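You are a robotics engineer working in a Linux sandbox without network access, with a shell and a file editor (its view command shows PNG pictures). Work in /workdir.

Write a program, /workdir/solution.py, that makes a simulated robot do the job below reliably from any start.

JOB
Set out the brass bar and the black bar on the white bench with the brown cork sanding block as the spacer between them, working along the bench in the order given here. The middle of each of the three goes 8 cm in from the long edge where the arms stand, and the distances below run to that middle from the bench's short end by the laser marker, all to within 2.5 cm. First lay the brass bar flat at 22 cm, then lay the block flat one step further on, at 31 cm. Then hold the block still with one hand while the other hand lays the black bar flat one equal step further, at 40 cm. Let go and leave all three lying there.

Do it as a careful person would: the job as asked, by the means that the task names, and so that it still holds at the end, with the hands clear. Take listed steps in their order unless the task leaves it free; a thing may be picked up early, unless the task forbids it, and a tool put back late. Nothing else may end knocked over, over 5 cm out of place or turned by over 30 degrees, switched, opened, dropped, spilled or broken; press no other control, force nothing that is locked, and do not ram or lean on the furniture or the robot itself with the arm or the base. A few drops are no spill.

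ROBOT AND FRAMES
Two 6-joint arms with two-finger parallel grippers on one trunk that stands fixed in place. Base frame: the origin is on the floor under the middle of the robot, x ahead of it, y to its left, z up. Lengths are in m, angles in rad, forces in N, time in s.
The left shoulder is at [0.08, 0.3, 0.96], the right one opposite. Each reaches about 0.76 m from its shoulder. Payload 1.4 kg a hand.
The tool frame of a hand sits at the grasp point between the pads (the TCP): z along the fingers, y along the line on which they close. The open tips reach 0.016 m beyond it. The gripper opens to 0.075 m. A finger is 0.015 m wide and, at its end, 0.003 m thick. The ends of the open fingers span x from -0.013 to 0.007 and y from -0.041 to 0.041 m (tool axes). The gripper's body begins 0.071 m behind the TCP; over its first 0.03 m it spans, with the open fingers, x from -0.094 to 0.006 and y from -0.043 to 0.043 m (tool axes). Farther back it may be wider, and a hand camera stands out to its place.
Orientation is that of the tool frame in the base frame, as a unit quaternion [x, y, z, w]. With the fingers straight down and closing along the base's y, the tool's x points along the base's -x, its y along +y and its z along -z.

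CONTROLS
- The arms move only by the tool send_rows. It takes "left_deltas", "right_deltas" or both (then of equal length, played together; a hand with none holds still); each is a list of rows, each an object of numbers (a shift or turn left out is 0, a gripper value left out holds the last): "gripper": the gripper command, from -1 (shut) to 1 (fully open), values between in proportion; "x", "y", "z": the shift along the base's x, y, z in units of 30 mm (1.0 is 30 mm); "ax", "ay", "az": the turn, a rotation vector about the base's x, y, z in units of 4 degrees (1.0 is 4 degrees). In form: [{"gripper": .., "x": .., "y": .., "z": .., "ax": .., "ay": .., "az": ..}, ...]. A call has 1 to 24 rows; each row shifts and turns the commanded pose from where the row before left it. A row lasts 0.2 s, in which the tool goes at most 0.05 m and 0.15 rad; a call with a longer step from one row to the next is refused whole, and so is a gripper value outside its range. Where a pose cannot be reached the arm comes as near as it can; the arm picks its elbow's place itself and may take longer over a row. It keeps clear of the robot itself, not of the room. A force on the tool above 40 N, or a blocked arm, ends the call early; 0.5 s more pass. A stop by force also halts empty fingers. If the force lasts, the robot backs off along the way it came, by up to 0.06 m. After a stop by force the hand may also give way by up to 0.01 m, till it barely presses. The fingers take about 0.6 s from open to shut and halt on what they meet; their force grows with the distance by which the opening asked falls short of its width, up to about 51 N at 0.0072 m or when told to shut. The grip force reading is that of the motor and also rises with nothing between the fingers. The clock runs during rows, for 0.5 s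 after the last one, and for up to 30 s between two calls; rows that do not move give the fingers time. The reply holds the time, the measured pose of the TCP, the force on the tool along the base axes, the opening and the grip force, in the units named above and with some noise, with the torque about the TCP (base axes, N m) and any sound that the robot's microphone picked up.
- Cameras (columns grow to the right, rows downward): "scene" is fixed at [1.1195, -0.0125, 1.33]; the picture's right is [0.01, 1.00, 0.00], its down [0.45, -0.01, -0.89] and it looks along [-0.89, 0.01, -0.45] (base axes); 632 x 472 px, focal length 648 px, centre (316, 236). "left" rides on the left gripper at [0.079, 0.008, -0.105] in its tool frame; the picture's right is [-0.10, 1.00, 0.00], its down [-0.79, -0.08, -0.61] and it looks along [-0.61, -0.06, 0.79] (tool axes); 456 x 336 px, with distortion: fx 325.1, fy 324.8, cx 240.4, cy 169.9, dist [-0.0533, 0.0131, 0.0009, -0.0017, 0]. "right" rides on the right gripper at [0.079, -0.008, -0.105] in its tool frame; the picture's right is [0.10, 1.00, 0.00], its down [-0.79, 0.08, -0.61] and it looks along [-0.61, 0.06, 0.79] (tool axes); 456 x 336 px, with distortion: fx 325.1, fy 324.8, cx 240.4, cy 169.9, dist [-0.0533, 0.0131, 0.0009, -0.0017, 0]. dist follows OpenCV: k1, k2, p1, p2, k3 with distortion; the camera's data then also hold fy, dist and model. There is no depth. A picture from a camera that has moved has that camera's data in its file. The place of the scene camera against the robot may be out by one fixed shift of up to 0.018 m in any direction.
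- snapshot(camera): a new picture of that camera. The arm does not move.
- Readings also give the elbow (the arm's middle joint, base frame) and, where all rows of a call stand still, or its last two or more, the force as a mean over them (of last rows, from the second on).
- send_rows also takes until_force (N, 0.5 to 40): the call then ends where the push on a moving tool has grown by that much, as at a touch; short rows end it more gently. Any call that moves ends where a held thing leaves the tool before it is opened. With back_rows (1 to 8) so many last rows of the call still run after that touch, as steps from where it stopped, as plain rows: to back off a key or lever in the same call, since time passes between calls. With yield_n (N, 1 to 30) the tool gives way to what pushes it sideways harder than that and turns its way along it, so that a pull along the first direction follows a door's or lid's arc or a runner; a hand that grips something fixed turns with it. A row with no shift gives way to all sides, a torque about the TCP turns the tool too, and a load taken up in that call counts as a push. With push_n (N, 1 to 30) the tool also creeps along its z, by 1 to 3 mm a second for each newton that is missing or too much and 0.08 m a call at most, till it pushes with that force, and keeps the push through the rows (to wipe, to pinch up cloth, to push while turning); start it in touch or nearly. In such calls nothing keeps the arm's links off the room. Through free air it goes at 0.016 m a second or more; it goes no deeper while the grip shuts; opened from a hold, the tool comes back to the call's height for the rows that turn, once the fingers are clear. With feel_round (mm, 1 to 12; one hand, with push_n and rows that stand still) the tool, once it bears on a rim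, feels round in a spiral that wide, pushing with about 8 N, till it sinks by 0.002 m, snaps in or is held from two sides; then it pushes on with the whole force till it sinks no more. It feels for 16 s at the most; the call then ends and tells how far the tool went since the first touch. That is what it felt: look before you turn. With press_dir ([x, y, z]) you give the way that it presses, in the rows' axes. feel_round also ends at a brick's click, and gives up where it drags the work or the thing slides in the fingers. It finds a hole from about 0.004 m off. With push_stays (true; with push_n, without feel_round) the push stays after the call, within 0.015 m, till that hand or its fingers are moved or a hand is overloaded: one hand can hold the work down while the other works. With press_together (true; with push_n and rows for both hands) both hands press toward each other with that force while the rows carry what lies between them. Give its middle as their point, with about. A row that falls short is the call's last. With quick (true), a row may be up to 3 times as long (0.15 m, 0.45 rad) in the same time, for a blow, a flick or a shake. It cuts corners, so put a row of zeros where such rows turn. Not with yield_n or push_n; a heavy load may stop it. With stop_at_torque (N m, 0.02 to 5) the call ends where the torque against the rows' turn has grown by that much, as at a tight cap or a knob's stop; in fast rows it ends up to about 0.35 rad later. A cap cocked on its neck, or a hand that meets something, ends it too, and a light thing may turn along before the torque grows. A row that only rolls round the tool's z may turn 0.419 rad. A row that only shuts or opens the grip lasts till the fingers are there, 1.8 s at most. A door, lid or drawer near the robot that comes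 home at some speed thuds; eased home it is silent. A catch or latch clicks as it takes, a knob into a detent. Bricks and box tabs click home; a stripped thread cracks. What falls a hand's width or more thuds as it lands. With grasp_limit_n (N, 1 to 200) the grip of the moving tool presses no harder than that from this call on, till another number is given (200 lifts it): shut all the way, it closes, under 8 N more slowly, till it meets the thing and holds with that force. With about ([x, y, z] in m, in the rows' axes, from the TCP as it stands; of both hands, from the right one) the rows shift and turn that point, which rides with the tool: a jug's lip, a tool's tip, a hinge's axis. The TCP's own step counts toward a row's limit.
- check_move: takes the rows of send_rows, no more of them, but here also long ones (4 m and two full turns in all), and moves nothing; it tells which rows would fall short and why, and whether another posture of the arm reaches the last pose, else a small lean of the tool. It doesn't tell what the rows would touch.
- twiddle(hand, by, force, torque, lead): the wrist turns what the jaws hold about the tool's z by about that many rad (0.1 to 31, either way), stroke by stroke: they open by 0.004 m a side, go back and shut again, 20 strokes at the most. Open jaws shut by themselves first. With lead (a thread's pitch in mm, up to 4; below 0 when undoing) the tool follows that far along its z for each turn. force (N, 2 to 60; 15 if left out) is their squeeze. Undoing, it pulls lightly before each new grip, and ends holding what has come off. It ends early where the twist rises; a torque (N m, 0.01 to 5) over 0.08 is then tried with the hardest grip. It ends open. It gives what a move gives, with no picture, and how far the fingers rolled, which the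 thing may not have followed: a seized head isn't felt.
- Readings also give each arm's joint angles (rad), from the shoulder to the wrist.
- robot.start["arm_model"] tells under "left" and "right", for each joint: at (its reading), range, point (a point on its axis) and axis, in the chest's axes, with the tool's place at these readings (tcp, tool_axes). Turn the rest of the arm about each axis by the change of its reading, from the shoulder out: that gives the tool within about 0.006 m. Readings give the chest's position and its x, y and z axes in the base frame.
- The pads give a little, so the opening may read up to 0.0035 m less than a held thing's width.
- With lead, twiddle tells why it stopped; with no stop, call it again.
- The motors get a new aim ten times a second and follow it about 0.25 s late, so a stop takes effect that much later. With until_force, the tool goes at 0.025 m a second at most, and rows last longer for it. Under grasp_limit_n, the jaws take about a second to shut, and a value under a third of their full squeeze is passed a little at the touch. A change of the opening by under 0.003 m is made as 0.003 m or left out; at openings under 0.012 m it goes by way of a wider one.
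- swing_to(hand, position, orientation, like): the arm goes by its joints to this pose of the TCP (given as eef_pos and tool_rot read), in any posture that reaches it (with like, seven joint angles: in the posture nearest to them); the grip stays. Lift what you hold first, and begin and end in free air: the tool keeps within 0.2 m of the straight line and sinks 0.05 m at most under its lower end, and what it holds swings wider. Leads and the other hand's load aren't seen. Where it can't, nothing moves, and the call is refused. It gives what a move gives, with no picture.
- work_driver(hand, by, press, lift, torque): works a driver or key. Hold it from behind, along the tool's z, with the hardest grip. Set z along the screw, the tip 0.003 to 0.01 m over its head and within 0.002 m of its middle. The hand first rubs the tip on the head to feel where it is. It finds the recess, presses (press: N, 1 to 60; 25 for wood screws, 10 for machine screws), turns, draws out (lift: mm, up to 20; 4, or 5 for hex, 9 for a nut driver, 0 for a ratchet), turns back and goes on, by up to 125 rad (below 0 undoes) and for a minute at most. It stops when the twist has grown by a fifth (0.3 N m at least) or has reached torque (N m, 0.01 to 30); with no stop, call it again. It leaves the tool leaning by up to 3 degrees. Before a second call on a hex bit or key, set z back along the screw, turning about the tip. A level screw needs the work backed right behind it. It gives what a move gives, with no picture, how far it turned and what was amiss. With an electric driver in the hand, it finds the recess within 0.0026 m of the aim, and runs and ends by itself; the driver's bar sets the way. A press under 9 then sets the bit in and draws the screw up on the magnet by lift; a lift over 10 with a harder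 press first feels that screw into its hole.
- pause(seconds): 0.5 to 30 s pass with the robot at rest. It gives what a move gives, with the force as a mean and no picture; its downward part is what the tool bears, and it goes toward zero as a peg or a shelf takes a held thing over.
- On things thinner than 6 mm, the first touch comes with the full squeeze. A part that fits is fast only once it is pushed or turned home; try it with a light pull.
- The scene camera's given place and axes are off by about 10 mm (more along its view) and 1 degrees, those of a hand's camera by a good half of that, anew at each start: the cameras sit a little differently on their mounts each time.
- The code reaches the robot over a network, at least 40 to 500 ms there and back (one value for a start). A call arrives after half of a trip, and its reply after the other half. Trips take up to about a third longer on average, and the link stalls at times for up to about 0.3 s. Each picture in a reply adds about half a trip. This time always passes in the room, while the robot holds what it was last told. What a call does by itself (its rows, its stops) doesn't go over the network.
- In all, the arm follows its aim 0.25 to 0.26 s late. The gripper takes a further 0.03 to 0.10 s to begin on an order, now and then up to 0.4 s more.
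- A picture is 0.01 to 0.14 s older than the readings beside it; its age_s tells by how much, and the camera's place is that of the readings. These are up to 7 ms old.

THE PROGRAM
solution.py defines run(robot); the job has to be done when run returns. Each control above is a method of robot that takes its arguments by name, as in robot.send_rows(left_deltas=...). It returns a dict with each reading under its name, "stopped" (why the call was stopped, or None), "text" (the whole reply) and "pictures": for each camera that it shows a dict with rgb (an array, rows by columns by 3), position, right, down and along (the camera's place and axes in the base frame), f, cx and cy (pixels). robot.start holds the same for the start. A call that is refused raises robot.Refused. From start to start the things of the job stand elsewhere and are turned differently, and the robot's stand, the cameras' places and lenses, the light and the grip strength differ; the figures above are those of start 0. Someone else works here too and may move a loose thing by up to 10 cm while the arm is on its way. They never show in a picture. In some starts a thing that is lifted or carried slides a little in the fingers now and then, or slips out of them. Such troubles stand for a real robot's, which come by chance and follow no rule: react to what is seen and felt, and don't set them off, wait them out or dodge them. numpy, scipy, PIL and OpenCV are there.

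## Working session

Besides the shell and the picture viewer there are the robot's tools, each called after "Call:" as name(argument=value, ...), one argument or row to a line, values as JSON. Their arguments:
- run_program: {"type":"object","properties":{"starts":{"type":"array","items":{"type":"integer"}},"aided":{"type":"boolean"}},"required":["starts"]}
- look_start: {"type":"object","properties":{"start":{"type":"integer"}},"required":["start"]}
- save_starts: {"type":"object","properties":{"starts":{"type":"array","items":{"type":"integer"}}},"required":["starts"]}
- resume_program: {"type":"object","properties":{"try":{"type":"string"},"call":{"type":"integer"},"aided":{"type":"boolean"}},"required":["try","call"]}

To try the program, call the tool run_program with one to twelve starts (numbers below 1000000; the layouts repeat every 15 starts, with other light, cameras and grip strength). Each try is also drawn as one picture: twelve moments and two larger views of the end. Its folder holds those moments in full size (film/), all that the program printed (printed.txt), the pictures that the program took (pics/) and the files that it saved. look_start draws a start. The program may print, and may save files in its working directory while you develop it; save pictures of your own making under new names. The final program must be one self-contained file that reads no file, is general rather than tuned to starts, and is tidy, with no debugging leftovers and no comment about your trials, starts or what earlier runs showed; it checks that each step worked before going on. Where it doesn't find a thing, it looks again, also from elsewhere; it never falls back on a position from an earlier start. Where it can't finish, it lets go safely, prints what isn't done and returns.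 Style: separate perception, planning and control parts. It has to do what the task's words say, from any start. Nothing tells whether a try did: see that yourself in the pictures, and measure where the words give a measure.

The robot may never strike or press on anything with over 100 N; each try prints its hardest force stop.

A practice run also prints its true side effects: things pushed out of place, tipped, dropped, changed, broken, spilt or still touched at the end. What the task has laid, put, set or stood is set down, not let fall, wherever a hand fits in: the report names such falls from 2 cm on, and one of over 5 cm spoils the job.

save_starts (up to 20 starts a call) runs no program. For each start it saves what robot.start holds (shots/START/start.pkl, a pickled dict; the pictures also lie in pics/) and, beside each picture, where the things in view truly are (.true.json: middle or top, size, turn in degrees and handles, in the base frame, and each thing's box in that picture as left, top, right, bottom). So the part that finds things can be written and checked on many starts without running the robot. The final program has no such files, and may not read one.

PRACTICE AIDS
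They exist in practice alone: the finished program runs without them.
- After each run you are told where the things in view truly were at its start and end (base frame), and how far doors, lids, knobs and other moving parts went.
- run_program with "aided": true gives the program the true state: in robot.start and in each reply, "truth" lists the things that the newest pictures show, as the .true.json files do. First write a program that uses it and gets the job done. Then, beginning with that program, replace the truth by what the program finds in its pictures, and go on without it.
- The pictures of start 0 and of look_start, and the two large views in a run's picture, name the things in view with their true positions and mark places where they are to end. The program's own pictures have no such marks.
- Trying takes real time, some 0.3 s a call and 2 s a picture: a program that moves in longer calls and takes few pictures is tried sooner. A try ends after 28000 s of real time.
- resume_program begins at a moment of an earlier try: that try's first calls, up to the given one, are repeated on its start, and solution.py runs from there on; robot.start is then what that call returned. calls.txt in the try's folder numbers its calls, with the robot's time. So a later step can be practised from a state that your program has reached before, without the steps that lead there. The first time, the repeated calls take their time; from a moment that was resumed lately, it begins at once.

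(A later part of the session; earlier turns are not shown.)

View /workdir/dev/v.png

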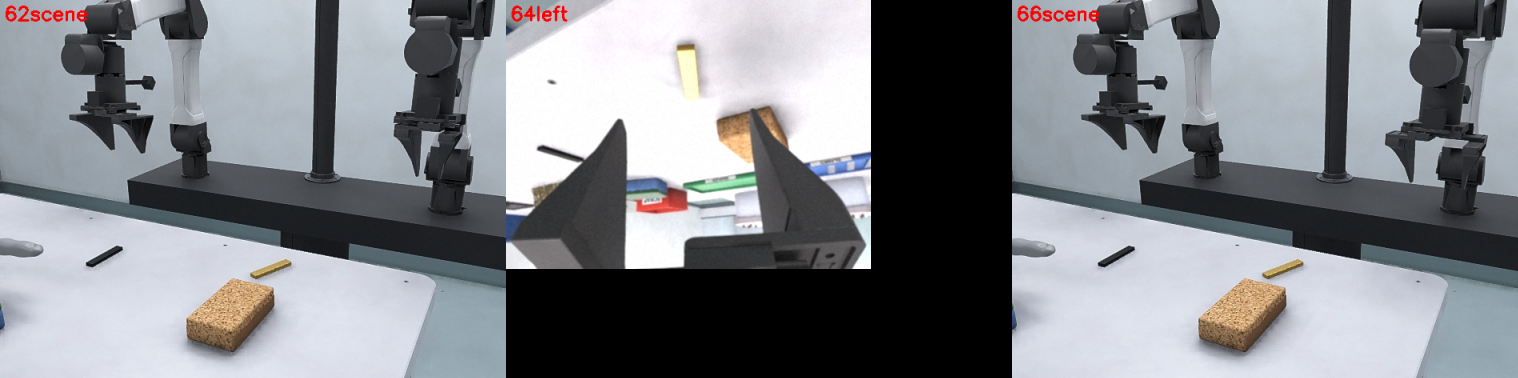

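```bash
cd /workdir && wc -l src/* && cat dev/build.sh && cat src/00_head.py src/10_pictures.py
```

```text
  136 src/00_head.py
  256 src/10_pictures.py
  305 src/20_world.py
  219 src/30_planning.py
  123 src/40_control.py
  292 src/50_job.py
 1331 total
#!/bin/bash
cd /workdir
if [ "$1" = final ]; then cat src/*.py > solution.py; else cat src/*.py dev/harness.py > solution.py; fi
python3 -m py_compile solution.py && rm -rf __pycache__
"""Set out the brass bar, the cork block and the black bar in a row along the bench.

Parts: geometry, perception (pictures -> outlines -> one estimate of the bench, the
things and the arms' errors), planning (grasps, views, free places), control (the
arms) and the job itself.  All lengths are in m and all angles in rad.
"""
import itertools
from collections import namedtuple

import cv2
import numpy as np
from scipy.spatial.transform import Rotation

BRASS, BLOCK, BLACK = "brass bar", "cork block", "black bar"
SIZE = {BRASS: (0.070, 0.013, 0.006), BLOCK: (0.110, 0.062, 0.030), BLACK: (0.070, 0.013, 0.006)}
EDGE_RADIUS = {BRASS: 0.0005, BLOCK: 0.004, BLACK: 0.0005}
FROM_END = {BRASS: 0.22, BLOCK: 0.31, BLACK: 0.40}
FROM_EDGE = 0.08
TOLERANCE = 0.025
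BENCH_HEIGHT = 0.875
HANDS = ("left", "right")
FULL_OPENING = 0.075
TIP_REACH = 0.016
DEG = np.pi / 180
UP = np.array([0.0, 0.0, 1.0])


# ======================================================================== geometry

Pose = namedtuple("Pose", "p R")


def turn(vector):
    return cv2.Rodrigues(np.asarray(vector, float))[0]


def turn_between(R_from, R_to):
    return Rotation.from_matrix(R_to @ R_from.T).as_rotvec()


def nearest_rotation(M):
    U, _, Vt = np.linalg.svd(M)
    return U @ Vt


def compose(a, b):
    return Pose(a.p + a.R @ b.p, a.R @ b.R)


def invert(a):
    return Pose(-a.R.T @ a.p, a.R.T)


def nudged(pose, delta):
    """The pose shifted by delta[:3] and turned in place by delta[3:], in its parent's axes."""
    return Pose(pose.p + delta[:3], turn(delta[3:]) @ pose.R)


def heading(yaw):
    return np.array([np.cos(yaw), np.sin(yaw), 0.0])


def half_turn(angle):
    """The angle wrapped to -90..90 degrees, as each thing looks the same turned end for end."""
    return (angle + np.pi / 2) % np.pi - np.pi / 2


def tool_axes(yaw, lean):
    """Fingers closing level and across the heading, leaning from straight down toward it."""
    return turn(UP * yaw) @ turn([0.0, -lean, 0.0]) @ np.diag([-1.0, 1.0, -1.0])


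def rounded_box(size, radius):
    """Points whose convex hull is a box with rounded edges, standing on the origin."""
    ways = np.array([w for w in itertools.product((0, 1), repeat=3) if any(w)], float)
    corner = np.array(size) / 2 - radius + radius * ways / np.linalg.norm(ways, axis=1)[:, None]
    signs = np.array(list(itertools.product((-1, 1), repeat=3)))
    return (signs[:, None] * corner).reshape(-1, 3) + UP * size[2] / 2


BODY = {name: rounded_box(SIZE[name], EDGE_RADIUS[name]) for name in SIZE}


def body_at(name, place, z):
    """The thing's hull points when it lies flat at place (x, y, yaw) on a top of height z."""
    return BODY[name] @ turn(UP * place[2]).T + [place[0], place[1], z]


def footprint_distance(name, place, points):
    """How far points (..., 2 or more) lie outside of the thing's footprint; below 0 inside."""
    local = np.abs((points[..., :2] - place[:2]) @ turn(UP * place[2])[:2, :2]) - np.array(SIZE[name][:2]) / 2
    return np.linalg.norm(local.clip(min=0), axis=-1) + local.max(axis=-1).clip(max=0)


class Kinematics:
    """One arm's chain of joints, from the model that the robot gives."""

    MARGINS = (0.05, 0.05, 0.3, 0.03, 0.1, 0.05)

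    def __init__(self, model, chest):
        self.used = [i for i, axis in enumerate(model["axis"]) if any(axis)]
        self.rest = np.array(model["at"])[self.used]
        self.limits = np.array(model["range"])[self.used] + np.outer(self.MARGINS, [1, -1])
        self.points = np.array(model["point"])[self.used] + chest
        axes = np.array(model["axis"], float)[self.used]
        self.axes = axes / np.linalg.norm(axes, axis=1)[:, None]
        self.tool = Pose(np.array(model["tcp"]) + chest, nearest_rotation(np.array(model["tool_axes"]).T))

    def forward(self, angles):
        """The tool's pose, a point on each joint's axis, and those axes."""
        link, points, axes = Pose(np.zeros(3), np.eye(3)), [], []
        for point, axis, change in zip(self.points, self.axes, angles - self.rest):
            points.append(link.p + link.R @ point)
            axes.append(link.R @ axis)
            R = turn(axis * change)
            link = compose(link, Pose(point - R @ point, R))
        return compose(link, self.tool), np.array(points), np.array(axes)

    def nearest(self, pose):
        """The joint angles, clear of their limits, that come nearest to the pose, and how near."""
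        angles = np.clip(self.rest, *self.limits.T)
        for _ in range(25):
            tool, points, axes = self.forward(angles)
            error = np.r_[pose.p - tool.p, 0.2 * turn_between(tool.R, pose.R)]
            if np.linalg.norm(error) < 5e-4:
                break
            J = np.vstack([np.cross(axes, tool.p - points).T, 0.2 * axes.T])
            step = J.T @ np.linalg.solve(J @ J.T + 2e-5 * np.eye(6), error)
            angles = np.clip(angles + step / max(1.0, np.abs(step).max() / 0.4), *self.limits.T)
        return angles, np.linalg.norm(error)

    def inverse(self, pose):
        """Joint angles that reach the pose, or None."""
        angles, error = self.nearest(pose)
        return angles if error < 1e-3 else None


# ======================================================================== perception: one picture

def sample(image, uv):
    """The image's values at the pixel positions uv (..., 2); NaN outside of it."""
    flat = uv.reshape(1, -1, 2) if uv.ndim == 2 else uv
    values = cv2.remap(image, flat.astype(np.float32), None, cv2.INTER_LINEAR,
                       borderMode=cv2.BORDER_CONSTANT, borderValue=float("nan"))
    return values.reshape(uv.shape[:-1])


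def disc(radius):
    return cv2.getStructuringElement(cv2.MORPH_ELLIPSE, (2 * radius + 1, 2 * radius + 1))


def blobs(mask, least_area):
    count, labels, stats, _ = cv2.connectedComponentsWithStats(mask.astype(np.uint8))
    return [labels == i for i in range(1, count) if stats[i, cv2.CC_STAT_AREA] >= least_area]


class Picture:
    """A picture, balanced to the white of the bench, and what can be read from it alone.

    Points found in it are given as 'ideal' pixels: free of distortion, from the lens's centre.
    """

    def __init__(self, camera, data):
        self.camera = camera
        self.f = float(data["f"])
        self.K = np.array([[self.f, 0, data["cx"] - 0.5], [0, data.get("fy", self.f), data["cy"] - 0.5], [0, 0, 1]])
        self.dist = np.array(data.get("dist", np.zeros(5)), float)
        axes = np.column_stack([data["right"], data["down"], data["along"]])
        self.given = Pose(np.array(data["position"], float), nearest_rotation(axes))
        colour = cv2.GaussianBlur(self._balanced(np.asarray(data["rgb"], np.float32)), (0, 0), 0.7)
        self.red, self.green, self.blue = cv2.split(colour)
        self.light = colour.mean(axis=2)
        self.warmth = (self.red - self.blue) / (self.red + 0.05)
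        self.warm = (self.warmth > 0.17) & (self.red > 0.92 * self.green)
        self.fingers = self._finger_mask() if camera in HANDS else np.zeros(self.light.shape, bool)
        blocked = cv2.dilate((self.warm | self.fingers).astype(np.uint8), disc(1)) > 0
        self.bare = ((self.light > 0.42) & ~blocked).astype(np.float32)

    @staticmethod
    def _balanced(rgb):
        """The picture over the bench's white; the tint is taken where that isn't burnt out."""
        top = rgb.max(axis=2)
        level = np.percentile(rgb.mean(axis=2), 85)
        grey = (top < 250) & (rgb.min(axis=2) > 0.78 * top) & (top > 0.8 * level)
        tint = np.median(rgb[grey], axis=0) if grey.sum() > 200 else np.ones(3, np.float32)
        return (rgb / (tint / tint.mean() * level)).astype(np.float32)

    def _finger_mask(self):
        dark = (self.light < 0.45) & (np.abs(self.warmth) < 0.17)
        dark = cv2.morphologyEx(dark.astype(np.uint8), cv2.MORPH_OPEN, disc(1))
        mask = np.zeros(dark.shape, bool)
        for blob in blobs(dark, 3000):
            if blob[-40:].any():
                mask |= blob
        return mask

    def ideal(self, uv):
        uv = np.asarray(uv, float).reshape(-1, 1, 2)
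        return cv2.undistortPoints(uv, self.K, self.dist).reshape(-1, 2) * self.f

    def project(self, pose, points):
        """Ideal pixels of points in the base frame, seen from a camera at pose."""
        local = (points - pose.p) @ pose.R
        return self.f * local[..., :2] / np.maximum(local[..., 2:], 1e-3)

    def pixels(self, pose, points):
        """Real pixels of points in the base frame; far outside for those out of view."""
        xy = np.clip(self.project(pose, points) / self.f, -2.0, 2.0)
        x, y = xy[..., 0], xy[..., 1]
        k1, k2, p1, p2, k3 = self.dist
        r2 = x * x + y * y
        radial = 1 + r2 * (k1 + r2 * (k2 + r2 * k3))
        u = x * radial + 2 * p1 * x * y + p2 * (r2 + 2 * x * x)
        v = y * radial + p1 * (r2 + 2 * y * y) + 2 * p2 * x * y
        return np.stack([u * self.K[0, 0] + self.K[0, 2], v * self.K[1, 1] + self.K[1, 2]], axis=-1)

    def on_plane(self, pose, ideal, z):
        """Where the rays of ideal pixels meet the level plane at height z."""
        rays = np.column_stack([ideal / self.f, np.ones(len(ideal))]) @ pose.R.T
        return pose.p + rays * ((z - pose.p[2]) / np.minimum(rays[:, 2], -0.02))[:, None]

    def patches(self):
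        """(name, mask, contrast image) for each patch that has the colour of one of the things."""
        found = []
        warm = cv2.morphologyEx(self.warm.astype(np.uint8), cv2.MORPH_CLOSE, disc(1))
        weight = self.warm & (self.red < 0.98 * self.red.max())
        rise = cv2.GaussianBlur((self.red - self.green) * weight, (0, 0), 1.2)
        span = cv2.GaussianBlur((self.red - self.blue) * weight, (0, 0), 1.2)
        orange = rise / np.maximum(span, 1e-4)
        for blob in blobs(warm, 40):
            hue = np.median(orange[blob])
            if hue < 0.42:
                found.append((BRASS, blob, self.warmth))
            if 0.36 < hue < 0.65:
                yellow = blobs(blob & (orange < hue - 0.08) & (span > 0.05), 40)
                found += [(BRASS, part, self.warmth) for part in yellow]
                cork = blob & ~np.any(yellow, axis=0) if yellow else blob
                cork = cv2.morphologyEx(cork.astype(np.uint8), cv2.MORPH_OPEN, disc(2))
                found += [(BLOCK, part, self.warmth) for part in blobs(cork, 300)]
        around = cv2.morphologyEx(self.light, cv2.MORPH_CLOSE, np.ones((71, 71), np.uint8))
        grey = np.abs(self.warmth) < 0.22
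        for ratio in (0.6, 0.4):
            dark = grey & (self.light < np.maximum(ratio * around, 0.33))
            found += [(BLACK, blob, -self.light) for blob in blobs(dark, 40)
                      if blob.sum() < 12000 and np.percentile(self.light[blob], 15) < 0.4
                      and np.median(around[blob]) > 0.55 and not self.fingers[blob].any()]
        return found

    def outline(self, mask, contrast):
        """Ideal pixels on the patch's rim where bare bench lies beside it, and their share of the rim."""
        rim = max(cv2.findContours(mask.astype(np.uint8), cv2.RETR_EXTERNAL, cv2.CHAIN_APPROX_NONE)[0], key=len)
        rim = rim[:, 0].astype(float)
        along = np.roll(rim, -3, axis=0) - np.roll(rim, 3, axis=0)
        out = np.column_stack([-along[:, 1], along[:, 0]]) / (np.linalg.norm(along, axis=1)[:, None] + 1e-9)
        keep = slice(None, None, max(1, len(rim) // 70))
        rim, out = rim[keep], out[keep]
        steps = np.arange(-3.0, 3.01, 0.5)
        profile = sample(contrast, rim[:, None] + out[:, None] * steps[:, None])
        drop = np.nan_to_num(profile[:, :-1] - profile[:, 1:])
        weight = np.maximum(drop - 0.5 * drop.max(axis=1, keepdims=True), 0) + 1e-9
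        rim = rim + out * (weight @ (steps[:-1] + 0.25) / weight.sum(axis=1))[:, None]
        free = (sample(self.bare, rim + 3.5 * out) > 0.9) & (sample(self.bare, rim + 5.0 * out) > 0.9)
        return self.ideal(rim[free]) if free.any() else np.empty((0, 2)), free.mean()

    def rim_distances(self, pose, body, outline):
        """How many pixels each point of the outline lies outside of the body's silhouette."""
        points = self.project(pose, body)
        hull = points[cv2.convexHull(points.astype(np.float32), clockwise=False, returnPoints=False)[:, 0]]
        sides = np.roll(hull, -1, axis=0) - hull
        out = np.column_stack([sides[:, 1], -sides[:, 0]]) / (np.linalg.norm(sides, axis=1)[:, None] + 1e-12)
        return (outline @ out.T - (hull * out).sum(axis=1)).max(axis=1)

    def areas(self, pose, body):
        """The area of the body's silhouette in pixels: in all, and within the picture."""
        height, width = self.light.shape
        frame = self.ideal([(0, 0), (width, 0), (width, height), (0, height)]).astype(np.float32)
        hull = cv2.convexHull(self.project(pose, body).astype(np.float32))
        return max(cv2.contourArea(hull), 1.0), max(cv2.intersectConvexConvex(hull, frame)[0], 1.0)

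    def fingertips(self, guesses):
        """Ideal pixels of the two fingers' ends near the guessed pixels, or None if one is unclear."""
        tips = []
        for u, v in np.round(guesses).astype(int):
            window = np.zeros(self.fingers.shape, bool)
            window[max(v - 65, 0):v + 65, max(u - 65, 0):u + 65] = True
            rows, cols = np.nonzero(self.fingers & window)
            if len(rows) < 30 or rows.min() <= v - 65:
                return None
            end = rows <= rows.min() + 2
            if np.ptp(cols[end]) > 14:
                return None
            tips.append((cols[end].mean(), rows.min() - 0.5))
        return self.ideal(tips)

    def bench_edge(self, pose, start, along, outward, length, search):
        """Ideal pixels on the innermost straight drop in brightness near a guessed edge of the top.

        The guess runs from start over length along the top; search is how far off it may be.
        """
        a = np.arange(0.0, length, 0.006)
        b = np.arange(-search, search, 0.001)
        grid = self.pixels(pose, start + a[:, None, None] * along + b[None, :, None] * outward)
        way = np.gradient(grid, axis=1)
        side = np.gradient(grid, axis=0)
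        across = np.stack([side[..., 1], -side[..., 0]], axis=-1)
        across *= np.sign((across * way).sum(axis=-1, keepdims=True))
        across /= np.linalg.norm(across, axis=-1, keepdims=True) + 1e-9
        log_light = np.log(self.light + 0.02)
        drop = np.nan_to_num(sample(log_light, grid - 1.5 * across) - sample(log_light, grid + 1.5 * across))
        things = cv2.dilate((self.warm | self.fingers).astype(np.uint8), disc(5)).astype(np.float32)
        usable = (sample(self.light, grid - 4 * across) > 0.62) & (sample(things, grid) < 0.01)
        peak = drop >= cv2.dilate(drop, np.ones((1, 7), np.uint8))
        i, j = np.nonzero(usable & peak & (drop > 0.045))
        if len(i) < 10:
            return None
        middle = a[i].mean()
        slopes = np.tan(np.arange(-14, 14.1, 0.5) * DEG)
        offsets = b[j] - slopes[:, None] * (a[i] - middle)
        votes = np.array([np.histogram(row, np.r_[b, search])[0] for row in offsets], np.float32)
        votes = cv2.boxFilter(votes, -1, (4, 1), normalize=False)
        slope = np.unravel_index(votes.argmax(), votes.shape)[0]
        if votes.max() < 10:
            return None
        near = slice(max(slope - 3, 0), slope + 4)
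        first = np.argmax(votes[near].max(axis=0) >= max(10, 0.5 * votes.max()))
        patch = votes[near, first:first + 5]
        row, col = np.unravel_index(patch.argmax(), patch.shape)
        on_line = np.abs(offsets[near][row] - b[first + col]) < 0.0028
        return self.ideal(grid[i[on_line], j[on_line]])


def gauss_newton(residuals, start, steps, rounds=12):
    """Least squares with outliers weighted down; returns the solution and its residuals."""
    x = np.array(start, float)
    for _ in range(rounds):
        r = residuals(x)
        J = np.column_stack([(residuals(x + h) - r) / h.sum() for h in np.diag(steps)])
        w = 1 / (1 + (r / max(1.5, 2 * np.median(np.abs(r)))) ** 2)
        move = np.linalg.solve((J.T * w) @ J + np.diag(1e-6 / np.square(steps)), -(J.T * w) @ r)
        x += move
        if np.all(np.abs(move) < steps):
            break
    return x, residuals(x)


Sighting = namedtuple("Sighting", "outline place whole misfit")


def fit_patch(picture, pose, z, name, mask, contrast, believed, could_lie):
    """Fit the thing's shape to a patch; a Sighting, or None if the patch isn't that thing.

    A sighting is whole if enough of the rim is seen to fix the thing's place by itself.
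    """
    outline, share = picture.outline(mask, contrast)
    if len(outline) < 12 or share < 0.3:
        return None
    ground = picture.on_plane(pose, outline, z + SIZE[name][2] / 2)[:, :2]
    middle = ground.mean(axis=0)
    long_way = np.linalg.svd(ground - middle, full_matrices=False)[2][0]
    if not could_lie(name, middle) or not 0.3 < np.ptp(ground @ long_way) / SIZE[name][0] < 4.0:
        return None
    slack = 0.08 * (pose.p[2] - z)

    def residuals(x):
        return np.r_[picture.rim_distances(pose, body_at(name, x, z + x[3]), outline), 2 * x[3] / slack]

    yaw = np.arctan2(long_way[1], long_way[0])
    guesses = [] if believed is None else [believed]
    guesses += [[*middle, yaw + extra] for extra in ((0, 60 * DEG, -60 * DEG) if name == BLOCK else (0,))]
    fits = [gauss_newton(residuals, [*guess, 0], np.array([1e-4, 1e-4, 2e-3, 1e-4])) for guess in guesses]
    x, r = min(fits, key=lambda fit: round(np.abs(fit[1]).mean(), 1))
    area, in_view = picture.areas(pose, body_at(name, x, z + x[3]))
    filled = mask.sum() / in_view
    misfit = np.percentile(np.abs(r[:-1]), 75) / (0.9 + 0.022 * np.sqrt(in_view))
    if misfit > 1 or abs(x[3]) > 3.5 * slack or not (0.3 if share < 0.97 else 0.75) < filled < 1.7:
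        return None
    ray = np.r_[x[:2], z + x[3]] - pose.p
    xy = (pose.p + ray * (z - pose.p[2]) / ray[2])[:2]
    whole = mask.sum() > 0.8 * area and share > (0.6 if name == BLOCK else 0.85)
    return Sighting(outline, np.r_[xy, half_turn(x[2])], whole, misfit + abs(x[3]) / slack / 8)


def sight_things(picture, pose, z, believed, could_lie):
    """The most credible sighting of each thing in believed (name -> place or None)."""
    found = {name: [] for name in believed}
    for name, mask, contrast in picture.patches():
        sighting = name in found and fit_patch(picture, pose, z, name, mask, contrast, believed[name], could_lie)
        if sighting:
            near = believed[name] is not None and np.linalg.norm(sighting.place[:2] - believed[name][:2]) < 0.04
            found[name].append(((not near, not sighting.whole, sighting.misfit), sighting))
    return {name: min(ranked, key=lambda item: item[0])[1] for name, ranked in found.items() if ranked}
```

```bash
cd /workdir && cat src/20_world.py src/30_planning.py
```

```text
# ======================================================================== perception: the estimate

LONG_EDGE, SHORT_END = "long edge", "short end"
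CONFLICT = 22.0
POSE_PARTS = ("joints", "tool", "mount", "play")


def pose_spread(shift, angle):
    return np.array([shift] * 3 + [angle] * 3)


def read_pose(reading, hand):
    return Pose(np.array(reading[hand + "_eef_pos"], float),
                Rotation.from_quat(reading[hand + "_tool_rot"]).as_matrix())


class World:
    """One Gaussian estimate of the bench, the things, and the errors of the arms and cameras.

    The bench is its corner at the laser marker's end (the robot's left), its yaw and its height.
    An arm errs by fixed offsets of its joints, its tool and its camera's mount, and by some play
    that is new in each picture.  Each picture refines all of these together.
    """

    def __init__(self, start):
        chest = np.array(start["chest position"], float)
        self.arms = {hand: Kinematics(start["arm_model"][hand], chest) for hand in HANDS}
        self.mounts = {hand: compose(invert(read_pose(start, hand)), Picture(hand, start["pictures"][hand]).given)
                       for hand in HANDS}
        self.spread = {"bench": np.array([0.2, 0.2, 3 * DEG, 0.01]), "scene": pose_spread(0.015, 1.0 * DEG)}
        self.spread.update({name: np.array([0.06, 0.06, 30 * DEG]) for name in SIZE})
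        for hand in HANDS:
            self.spread.update({(hand, "joints"): np.full(6, 2.5 * DEG),
                                (hand, "tool"): pose_spread(0.003, 0.7 * DEG),
                                (hand, "mount"): pose_spread(0.008, 0.6 * DEG),
                                (hand, "play"): pose_spread(0.0015, 0.45 * DEG)})
        ends = np.cumsum([len(spread) for spread in self.spread.values()])
        self.at = {part: np.arange(end - len(self.spread[part]), end) for part, end in zip(self.spread, ends)}
        self.x = np.zeros(ends[-1])
        self.P = np.diag(np.concatenate(list(self.spread.values())) ** 2)
        self.x[self.at["bench"]] = [*(read_pose(start, "left").p[:2] + 0.04), 0.0, BENCH_HEIGHT]
        for hand in HANDS:
            self._tie_joint_offsets(hand)
        self.known = set()
        self.held = set()
        self.hints = {}
        self.edges_seen = {LONG_EDGE: 0, SHORT_END: 0}
        self.tips_seen = {hand: [] for hand in HANDS}
        self.tips_known = set()
        self.pictures_taken = dict.fromkeys(HANDS + ("scene",), 0)
        self.cells = np.stack(np.meshgrid(np.arange(0.2, 0.9, 0.01), np.arange(-0.6, 0.6, 0.01)), -1).reshape(-1, 2)
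        self.cell_is_bare = np.zeros(len(self.cells), bool)
        for hand in HANDS:
            self._absorb_fingertips(Picture(hand, start["pictures"][hand]), start[hand + "_gripper_width"])
        self.absorb(Picture("scene", start["pictures"]["scene"]), start)

    def _tie_joint_offsets(self, hand):
        """The joints' offsets turn the tool by degrees but shift it by millimetres only."""
        arm = self.arms[hand]
        working = Pose(arm.points[0] * [0, 0.7, 0] + [0.42, 0, 0.92], tool_axes(0, 15 * DEG))
        shift = self._levers(hand, arm.inverse(working))[:3] / 0.005
        block = np.ix_(self.at[hand, "joints"], self.at[hand, "joints"])
        self.P[block] = np.linalg.inv(np.linalg.inv(self.P[block]) + shift.T @ shift)

    # ---- the bench and the things

    @property
    def z(self):
        return self.x[self.at["bench"][3]]

    def on_bench(self, from_edge, from_end):
        """The place (x, y, yaw) at these distances from the long edge and the short end."""
        x, y, yaw, _ = self.x[self.at["bench"]]
        return np.r_[([x, y, 0] + from_edge * heading(yaw) + from_end * heading(yaw - np.pi / 2))[:2], yaw]

    def distances(self, xy):
        """How far a point lies from the long edge and from the short end."""
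        x, y, yaw, _ = self.x[self.at["bench"]]
        offset = np.asarray(xy)[..., :2] - [x, y]
        return offset @ heading(yaw)[:2], offset @ heading(yaw - np.pi / 2)[:2]

    def goal(self, name):
        return self.on_bench(FROM_EDGE, FROM_END[name])

    def place(self, name):
        x, y, yaw = self.x[self.at[name]]
        return np.array([x, y, half_turn(yaw)])

    def lying(self, but=None):
        return {name: self.place(name) for name in SIZE if name in self.known - self.held and name != but}

    def miss(self, name):
        return np.linalg.norm(self.place(name)[:2] - self.goal(name)[:2])

    def is_bare(self, name, place, margin):
        """Whether the bench was seen bare (or under the job's things) all over this footprint."""
        under = footprint_distance(name, place, self.cells) < margin
        return bool(self.cell_is_bare[under].all())

    def forget(self, part, value=0.0, spread=None):
        self.x, self.P = self._loosened(self.x, self.P, part, value, spread)

    def forget_bench(self):
        self.forget("bench", self.x[self.at["bench"]])
        self.edges_seen = dict.fromkeys(self.edges_seen, 0)

    def let_go(self, name, place):
        self.held.discard(name)
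        self.hints.pop(name, None)
        self.forget(name, place, np.array([0.015, 0.015, 8 * DEG]))

    def _loosened(self, x, P, part, value, spread=None):
        x, P, at = x.copy(), P.copy(), self.at[part]
        x[at] = value
        P[at, :] = P[:, at] = 0.0
        P[at, at] = (self.spread[part] if spread is None else spread) ** 2
        return x, P

    # ---- the arms

    def _levers(self, hand, angles):
        tool, points, axes = self.arms[hand].forward(angles)
        return np.vstack([np.cross(axes, tool.p - points).T, axes.T])

    def _true_tool(self, x, hand, read, levers):
        tool = x[self.at[hand, "tool"]]
        shifted = nudged(read, levers @ x[self.at[hand, "joints"]] + x[self.at[hand, "play"]])
        return compose(shifted, Pose(tool[:3], turn(tool[3:])))

    def _mount(self, x, hand):
        return nudged(self.mounts[hand], x[self.at[hand, "mount"]])

    def camera_on_tool(self, hand):
        return self._mount(self.x, hand).p

    def angles(self, reading, hand):
        return np.array(reading[hand + "_joint angles"], float)[self.arms[hand].used]

    def tool(self, reading, hand):
        """Where the tool truly is at this reading."""
        return self._true_tool(self.x, hand, read_pose(reading, hand), self._levers(hand, self.angles(reading, hand)))

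    def reading_for(self, hand, pose):
        """What the readings have to show for the tool to be truly at pose."""
        levers = self._levers(hand, self.arms[hand].nearest(pose)[0])
        read = pose
        for _ in range(2):
            true = self._true_tool(self.x, hand, read, levers)
            read = nudged(read, np.r_[pose.p - true.p, turn_between(true.R, pose.R)])
        return read

    def reaches(self, hand, pose):
        return self.arms[hand].inverse(self.reading_for(hand, pose)) is not None

    # ---- taking in a picture

    def absorb(self, picture, reading):
        """Refine the estimate by a picture; returns the things it confirms (name -> seen whole)."""
        camera = picture.camera
        if camera in HANDS:
            self.forget((camera, "play"))
            self._absorb_fingertips(picture, reading[camera + "_gripper_width"])
            read = compose(picture.given, invert(self.mounts[camera]))
            levers = self._levers(camera, self.angles(reading, camera))
            parts = [(camera, part) for part in POSE_PARTS]

            def view(x):
                return compose(self._true_tool(x, camera, read, levers), self._mount(x, camera))
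        else:
            parts = ["scene"]

            def view(x):
                return nudged(picture.given, x[self.at["scene"]])

        believed = {name: self.place(name) if name in self.known else None for name in SIZE if name not in self.held}
        sightings = sight_things(picture, view(self.x), self.z, believed, self._could_lie)
        for name in set(sightings) - self.known:
            self.forget(name, sightings[name].place)
            self.known.add(name)
        terms = {name: self._outline_term(picture, name, sighting.outline) for name, sighting in sightings.items()}
        for edge in self.edges_seen:
            points = self._find_edge(picture, view(self.x), edge)
            if points is not None:
                terms[edge] = self._edge_term(picture, edge, points)
        used = self._fuse(view, terms, parts + ["bench"] + list(sightings), sightings)
        for edge in used & set(self.edges_seen):
            self.edges_seen[edge] += 1
        self.hints.update({name: sightings[name].place for name in set(sightings) - used})
        self.pictures_taken[camera] += 1
        self._map_bare(picture, view(self.x))
        return {name: sightings[name].whole for name in used & set(sightings)}

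    def _could_lie(self, name, xy):
        from_edge, from_end = self.distances(xy)
        slack = 0.02 if all(self.edges_seen.values()) else 0.1
        return -slack < from_edge < 0.45 and -slack < from_end < 0.9

    def _absorb_fingertips(self, picture, opening):
        """Fix the camera's mount once two pictures agree on where the open fingers end."""
        hand = picture.camera
        if hand in self.tips_known or opening < FULL_OPENING - 0.002:
            return
        ends = np.array([[0.005, side * (opening / 2 + 0.00165), TIP_REACH] for side in (-1, 1)])
        tips = picture.fingertips(picture.pixels(self.mounts[hand], ends))
        if tips is None:
            return
        agreeing = [seen for seen in self.tips_seen[hand] if np.abs(seen - tips).max() < 2.5]
        self.tips_seen[hand].append(tips)
        if agreeing:
            tips = (tips + agreeing[-1]) / 2
            term = (lambda x, mount: (picture.project(mount, ends) - tips).ravel(), 1.2)
            _, self.x, self.P = self._solve(self.x, self.P, lambda x: self._mount(x, hand), [term], [(hand, "mount")])
            self.tips_known.add(hand)

    def _outline_term(self, picture, name, outline):
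        def pixels(x, pose):
            return picture.rim_distances(pose, body_at(name, x[self.at[name]], x[self.at["bench"][3]]), outline)
        return pixels, np.sqrt(10 / len(outline)) / (0.8 + 0.004 * np.ptp(outline, axis=0).max())

    def _edge_line(self, x, edge):
        """The corner, the way along the edge, and the way out from the top."""
        cx, cy, yaw, z = x[self.at["bench"]]
        inward, onward = heading(yaw), heading(yaw - np.pi / 2)
        return (np.array([cx, cy, z]),) + ((onward, -inward) if edge == LONG_EDGE else (inward, -onward))

    def _find_edge(self, picture, pose, edge):
        corner, along, outward = self._edge_line(self.x, edge)
        settled = self.edges_seen[edge] >= 2
        if not settled and picture.camera != "left":
            return None
        if picture.camera in HANDS and abs((corner - pose.p) @ outward) > 0.3:
            return None
        search = 0.14 if not settled else 0.03 if self.pictures_taken[picture.camera] >= 2 else 0.06
        return picture.bench_edge(pose, corner + 0.06 * along, along, outward, 0.7 if edge == LONG_EDGE else 0.3, search)

    def _edge_term(self, picture, edge, points):
        def pixels(x, pose):
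            corner, along, _ = self._edge_line(x, edge)
            normal = pose.R.T @ np.cross(corner - pose.p, along)
            return (points @ normal[:2] + picture.f * normal[2]) / np.linalg.norm(normal[:2])
        return pixels, np.sqrt(4 / len(points)) / 1.5

    def _fuse(self, view, terms, parts, sightings):
        """Update by the terms.  One that conflicts is a thing that has moved, or else is left out."""
        prior = self.x, self.P
        best = self._solve(*prior, view, terms.values(), parts)
        doubtful = set(terms)
        while best[0] > CONFLICT and doubtful:
            options = []
            for label in doubtful:
                if label in sightings and sightings[label].whole:
                    start, kept = self._loosened(*prior, label, sightings[label].place), terms
                else:
                    start, kept = prior, {other: term for other, term in terms.items() if other != label}
                options.append((self._solve(*start, view, kept.values(), parts), label, start, kept))
            result, label, start, kept = min(options, key=lambda option: option[0][0])
            if result[0] > best[0] - CONFLICT:
                break
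            best, prior, terms = result, start, kept
            doubtful.remove(label)
        _, self.x, self.P = best
        return set(terms)

    def _solve(self, x0, P, view, terms, parts):
        """Iterated Kalman update; each term is (pixel errors by state and view, their weight)."""
        terms = list(terms)
        if not terms:
            return 0.0, x0, P
        free = np.concatenate([self.at[part] for part in parts])
        steps = np.concatenate([self.spread[part] for part in parts]).clip(max=0.03) * 0.01
        information = np.linalg.inv(P)

        def errors(x):
            pose = view(x)
            return [pixels(x, pose) for pixels, _ in terms]

        x = x0.copy()
        for _ in range(8):
            each = errors(x)
            weight = np.concatenate([w / np.sqrt(1 + (e / max(2.0, 3 * np.median(np.abs(e)))) ** 2)
                                     for e, (_, w) in zip(each, terms)])
            r = np.concatenate(each)
            H = np.zeros((len(r), len(x)))
            for i, step in zip(free, steps):
                probe = x.copy()
                probe[i] += step
                H[:, i] = (np.concatenate(errors(probe)) - r) / step * weight
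            posterior = information + H.T @ H
            move = np.linalg.solve(posterior, -H.T @ (r * weight) - information @ (x - x0))
            x += move
            if move @ posterior @ move < 0.1:
                break
        cost = np.sum((np.concatenate(errors(x)) * weight) ** 2) + (x - x0) @ information @ (x - x0)
        P = np.linalg.inv(posterior)
        return cost, x, (P + P.T) / 2

    def _map_bare(self, picture, pose):
        if self.pictures_taken[picture.camera] < 2:
            return
        pixels = picture.pixels(pose, np.column_stack([self.cells, np.full(len(self.cells), self.z)]))
        self.cell_is_bare |= (sample(picture.light, pixels) > 0.65) & (np.abs(sample(picture.warmth, pixels)) < 0.12)
        for name, place in self.lying().items():
            self.cell_is_bare |= footprint_distance(name, place, self.cells) < 0.012


# ======================================================================== planning

Grasp = namedtuple("Grasp", "hand lean along height opening skew")
Grasp.__doc__ = """How a hand takes a thing: its lean, the TCP's offset along the thing and its height
over the thing's foot, the opening on the way in, and the hand's heading against the thing's."""

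OWN_HAND = {BRASS: "left", BLOCK: "left", BLACK: "right"}
SIDE = {"left": 1.0, "right": -1.0}
CARRY_HEIGHT = 0.022
HIGH_CARRY = 0.043
TRAVEL_HEIGHT = 0.07
RELEASE_OPENING = {BRASS: 0.030, BLOCK: FULL_OPENING, BLACK: 0.028}
BEST_LEAN = {BRASS: 30, BLOCK: 30, BLACK: 45}
LEAST_LEAN = {BRASS: 10, BLOCK: 10, BLACK: 40}
SWAY_BESIDE_HOLDER = 12 * DEG


def hand_points(opening, camera):
    """Points on the hand's outside, in its tool frame."""
    points = []
    for back in (0.0, 0.012, 0.022, 0.032, 0.045, 0.06, 0.075, 0.087):
        thick = min(0.003 + 0.42 * max(back - 0.012, 0.0), 0.033)
        points += itertools.product((0.007, -0.002 - 0.6 * back),
                                    (opening / 2, opening / 2 + thick, -opening / 2, -opening / 2 - thick),
                                    (TIP_REACH - back,))
    points += itertools.product(np.linspace(-0.094, 0.006, 6), np.linspace(-0.045, 0.045, 5), (-0.071, -0.086, -0.101))
    points += [(-0.044 + 0.034 * np.cos(a), 0.034 * np.sin(a), z)
               for a in np.arange(8) * np.pi / 4 for z in np.arange(-0.12, -0.25, -0.02)]
    points += [camera + corner for corner in itertools.product((-0.013, 0.013), repeat=3)]
    points += list(np.linspace(camera, (0.0, 0.0, -0.12), 5))
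    return np.array(points, float)


def placed(pose, points):
    return points @ pose.R.T + pose.p


def raised(pose, height):
    return Pose(pose.p + UP * height, pose.R)


def between(a, b, share):
    return nudged(a, share * np.r_[b.p - a.p, turn_between(a.R, b.R)])


def tip_depth(lean):
    """How far the fingertips reach below the TCP."""
    return TIP_REACH * np.cos(lean) + 0.006 * np.sin(lean)


class Planner:
    """Chooses views, grasps, paths and free places from the world's estimate; moves nothing."""

    def __init__(self, world):
        self.world = world

    # ---- poses

    def grasp_pose(self, grasp, place):
        yaw = place[2] + grasp.skew
        p = [place[0], place[1], self.world.z + grasp.height] + grasp.along * heading(place[2])
        return Pose(p, tool_axes(yaw, grasp.lean))

    def hover_pose(self, name, grasp, place):
        """Above the grasp, with the fingertips just clear of the thing's top."""
        tips = grasp.height - tip_depth(grasp.lean)
        return raised(self.grasp_pose(grasp, place), SIZE[name][2] - tips + (0.010 if name == BLOCK else 0.018))

    def view_pose(self, hand, name, place, lean):
        """A pose within reach from which the hand's camera sees the whole thing past the fingertips."""
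        distance = 0.115 if name == BLOCK else 0.09
        aim = np.array([place[0], place[1], self.world.z + SIZE[name][2] / 2])
        aim -= (0.012 if name == BLOCK else 0.0) * heading(place[2])
        bearing = np.arctan2(*(aim - self.world.arms[hand].points[0])[1::-1])
        for yaw in (place[2], (place[2] + bearing) / 2, bearing):
            for tilt in np.arange(np.clip(lean, 20 * DEG, 42 * DEG), 53 * DEG, 5 * DEG):
                R = tool_axes(yaw, tilt)
                pose = Pose(aim - distance * R[:, 2], R)
                pose.p[2] = max(pose.p[2], self.world.z + TRAVEL_HEIGHT)
                if self.world.reaches(hand, pose):
                    return pose
        return None

    def overview_pose(self, hand, from_edge, from_end, yaw=0.0, height=0.12):
        """A pose over this point of the bench, as upright as the arm can manage there."""
        x, y, bench_yaw = self.world.on_bench(from_edge, from_end)
        for lean in np.arange(0, 46, 5) * DEG:
            pose = Pose(np.array([x, y, self.world.z + height]), tool_axes(bench_yaw + yaw, lean))
            if self.world.reaches(hand, pose):
                return pose
        return None

    def rest_pose(self, hand):
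        shoulder = self.world.arms[hand].points[1]
        return Pose(np.array([shoulder[0] + 0.22, shoulder[1], self.world.z + 0.125]), tool_axes(0.0, 5 * DEG))

    def swayed(self, pose, hand):
        """The pose tipped about the fingertips toward the hand's own side, to make room for the other."""
        tips = pose.p + pose.R @ [0.003, 0.0, TIP_REACH]
        ahead = np.cross(pose.R[:, 1], UP)
        R = turn(-SIDE[hand] * SWAY_BESIDE_HOLDER * ahead)
        return Pose(tips + R @ (pose.p - tips) + UP * 0.002, R @ pose.R)

    # ---- clearances

    def hand_at(self, hand, pose, opening):
        return placed(pose, hand_points(opening, self.world.camera_on_tool(hand)))

    def clearance(self, points, things):
        """The least distance from points to the things (name -> place)."""
        gaps = [1.0]
        for name, place in things.items():
            beside, above = footprint_distance(name, place, points), points[..., 2] - self.world.z - SIZE[name][2]
            gaps.append((np.hypot(beside.clip(min=0), above.clip(min=0)) + np.maximum(beside, above).clip(max=0)).min())
        return min(gaps)

    def in_the_way(self, name, place):
        """The things that lie where this one is to be laid, or too near for the fingers."""
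        length, width, _ = SIZE[name]
        spread = np.linspace(-1, 1, 9)
        area = np.array([(u * (length / 2 + 0.012), v * (width / 2 + 0.024), 0.0) for u in spread for v in spread])
        area = area @ turn(UP * place[2]).T + [place[0], place[1], 0.0]
        return [other for other, at in self.world.lying(but=name).items()
                if footprint_distance(other, at, area).min() < 0]

    # ---- grasps

    def _grasp_options(self, name, hands):
        """(cost, grasp) for all ways to take the thing, the most natural ones cheapest."""
        block = name == BLOCK
        for rank, hand in enumerate(hands):
            for lean, along, opening, skew in itertools.product(
                    range(LEAST_LEAN[name], 51, 5),
                    (0.0, -0.015, -0.03, 0.015) if block else (-0.005, -0.018, 0.012),
                    (FULL_OPENING,) if block else (0.040, 0.028),
                    (0, 180, -8, 8) if block else (0, 180, -15, 15, -30, 30)):
                cost = (20 * rank + abs(lean - BEST_LEAN[name]) / 8 + 70 * abs(along) + (opening < 0.03)
                        + (2 if skew == 180 else abs(skew) / 3))
                height = tip_depth(lean * DEG) + (0.007 if block else 0.0)
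                yield cost, Grasp(hand, lean * DEG, along, height, opening, skew * DEG)

    def laying_pose(self, grasp, target):
        """Where the tool goes to lay what it holds, squared up in its fingers, at the target."""
        reversed_ = abs(grasp.skew) > np.pi / 2
        return self.grasp_pose(grasp._replace(skew=0.0, along=-grasp.along if reversed_ else grasp.along), target)

    def grasp(self, name, target, hands, place=None):
        """The best grasp that can take the thing from its place to the target, or None."""
        place = self.world.place(name) if place is None else place
        others = self.world.lying(but=name)
        best = None
        for cost, grasp in sorted(self._grasp_options(name, hands)):
            if best and cost >= best[0]:
                break
            if abs((place[2] + grasp.skew + np.pi) % (2 * np.pi) - np.pi) > 110 * DEG:
                continue
            pick, hover = self.grasp_pose(grasp, place), self.hover_pose(name, grasp, place)
            lay = self.laying_pose(grasp, target)
            at_pick = self.hand_at(grasp.hand, pick, grasp.opening)
            at_lay = self.hand_at(grasp.hand, lay, RELEASE_OPENING[name])
            camera = placed(pick, self.world.camera_on_tool(grasp.hand))
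            room = min(self.clearance(np.vstack([at_pick, at_lay]), others), camera[2] - self.world.z - 0.013)
            cost += 600 * max(0.012 - room, 0.0)
            if room < 0.002 or best and cost >= best[0]:
                continue
            if all(self.world.reaches(grasp.hand, pose) for pose in (hover, raised(lay, HIGH_CARRY), pick, lay)):
                best = cost, grasp

    def holding_grasp(self):
        """The left hand's grip on the laid block: upright at its far end, to leave room beside it."""
        place = self.world.place(BLOCK)
        for lean, along in [(lean * DEG, along) for along in (0.036, 0.025) for lean in range(10, 36, 3)]:
            grasp = Grasp("left", lean, along, tip_depth(lean) + 0.008, FULL_OPENING, 0.0)
            if self.world.reaches("left", self.hover_pose(BLOCK, grasp, place)):
                return grasp
        return None

    # ---- carrying

    def carry_path(self, name, grasp, pick, lay):
        """Poses that take the held thing low over the bench, round the other things where possible."""
        others = self.world.lying(but=name)
        rest = Pose(np.array([0.0, 0.0, self.world.z + grasp.height]), tool_axes(0.0, grasp.lean))
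        along = -grasp.along if abs(grasp.skew) < np.pi / 2 else grasp.along
        grid = np.array(list(itertools.product(np.linspace(-0.5, 0.5, 7), (-0.5, 0, 0.5), (0,)))) * SIZE[name]
        load = placed(invert(rest), grid + [along, 0.0, self.world.z])
        hand = np.vstack([hand_points(SIZE[name][1], self.world.camera_on_tool(grasp.hand)), load])
        low, high = np.minimum(pick.p, lay.p), np.maximum(pick.p, lay.p)
        vias = [None] + list(itertools.product(np.linspace(low[0] - 0.03, high[0], 6),
                                               np.linspace(low[1] - 0.03, high[1] + 0.03, 6)))
        options = []
        for height, via in itertools.product((CARRY_HEIGHT, HIGH_CARRY), vias):
            path = [raised(pick, height), raised(lay, height)]
            if via:
                path.insert(1, Pose(np.array([*via, path[0].p[2]]), between(pick, lay, 0.5).R))
            poses = [between(a, b, share) for a, b in zip(path, path[1:]) for share in np.linspace(0.1, 0.9, 9)]
            room = self.clearance(np.array([placed(pose, hand) for pose in poses]), others)
            shadow = self.clearance(np.array([placed(pose, load) for pose in poses]) - UP * height, others)
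            length = sum(np.linalg.norm(b.p - a.p) for a, b in zip(path, path[1:]))
            cost = length + 0.02 * bool(via) + 10 * height + 50 * max(0.012 - room, 0) + 8 * max(0.015 - shadow, 0)
            options.append((cost, path))
        options.sort(key=lambda option: option[0])
        return next(path for _, path in options if len(path) == 2 or self.world.reaches(grasp.hand, path[1]))

    def parking_places(self, name):
        """Free places for the thing, clear of the row that is to be laid, nearest first."""
        here, others = self.world.place(name), self.world.lying(but=name)
        goals = {thing: self.world.goal(thing) for thing in SIZE}
        places = []
        for from_edge, from_end in itertools.product(np.arange(0.08, 0.25, 0.015), np.arange(0.07, 0.62, 0.02)):
            place = self.world.on_bench(from_edge, from_end)
            foot = body_at(name, place, self.world.z)
            room = min(self.clearance(foot, goals), self.clearance(foot, others))
            if room > 0.035 and self.world.is_bare(name, place, 0.02):
                places.append(place)
        return sorted(places, key=lambda place: np.linalg.norm(place[:2] - here[:2]))
```

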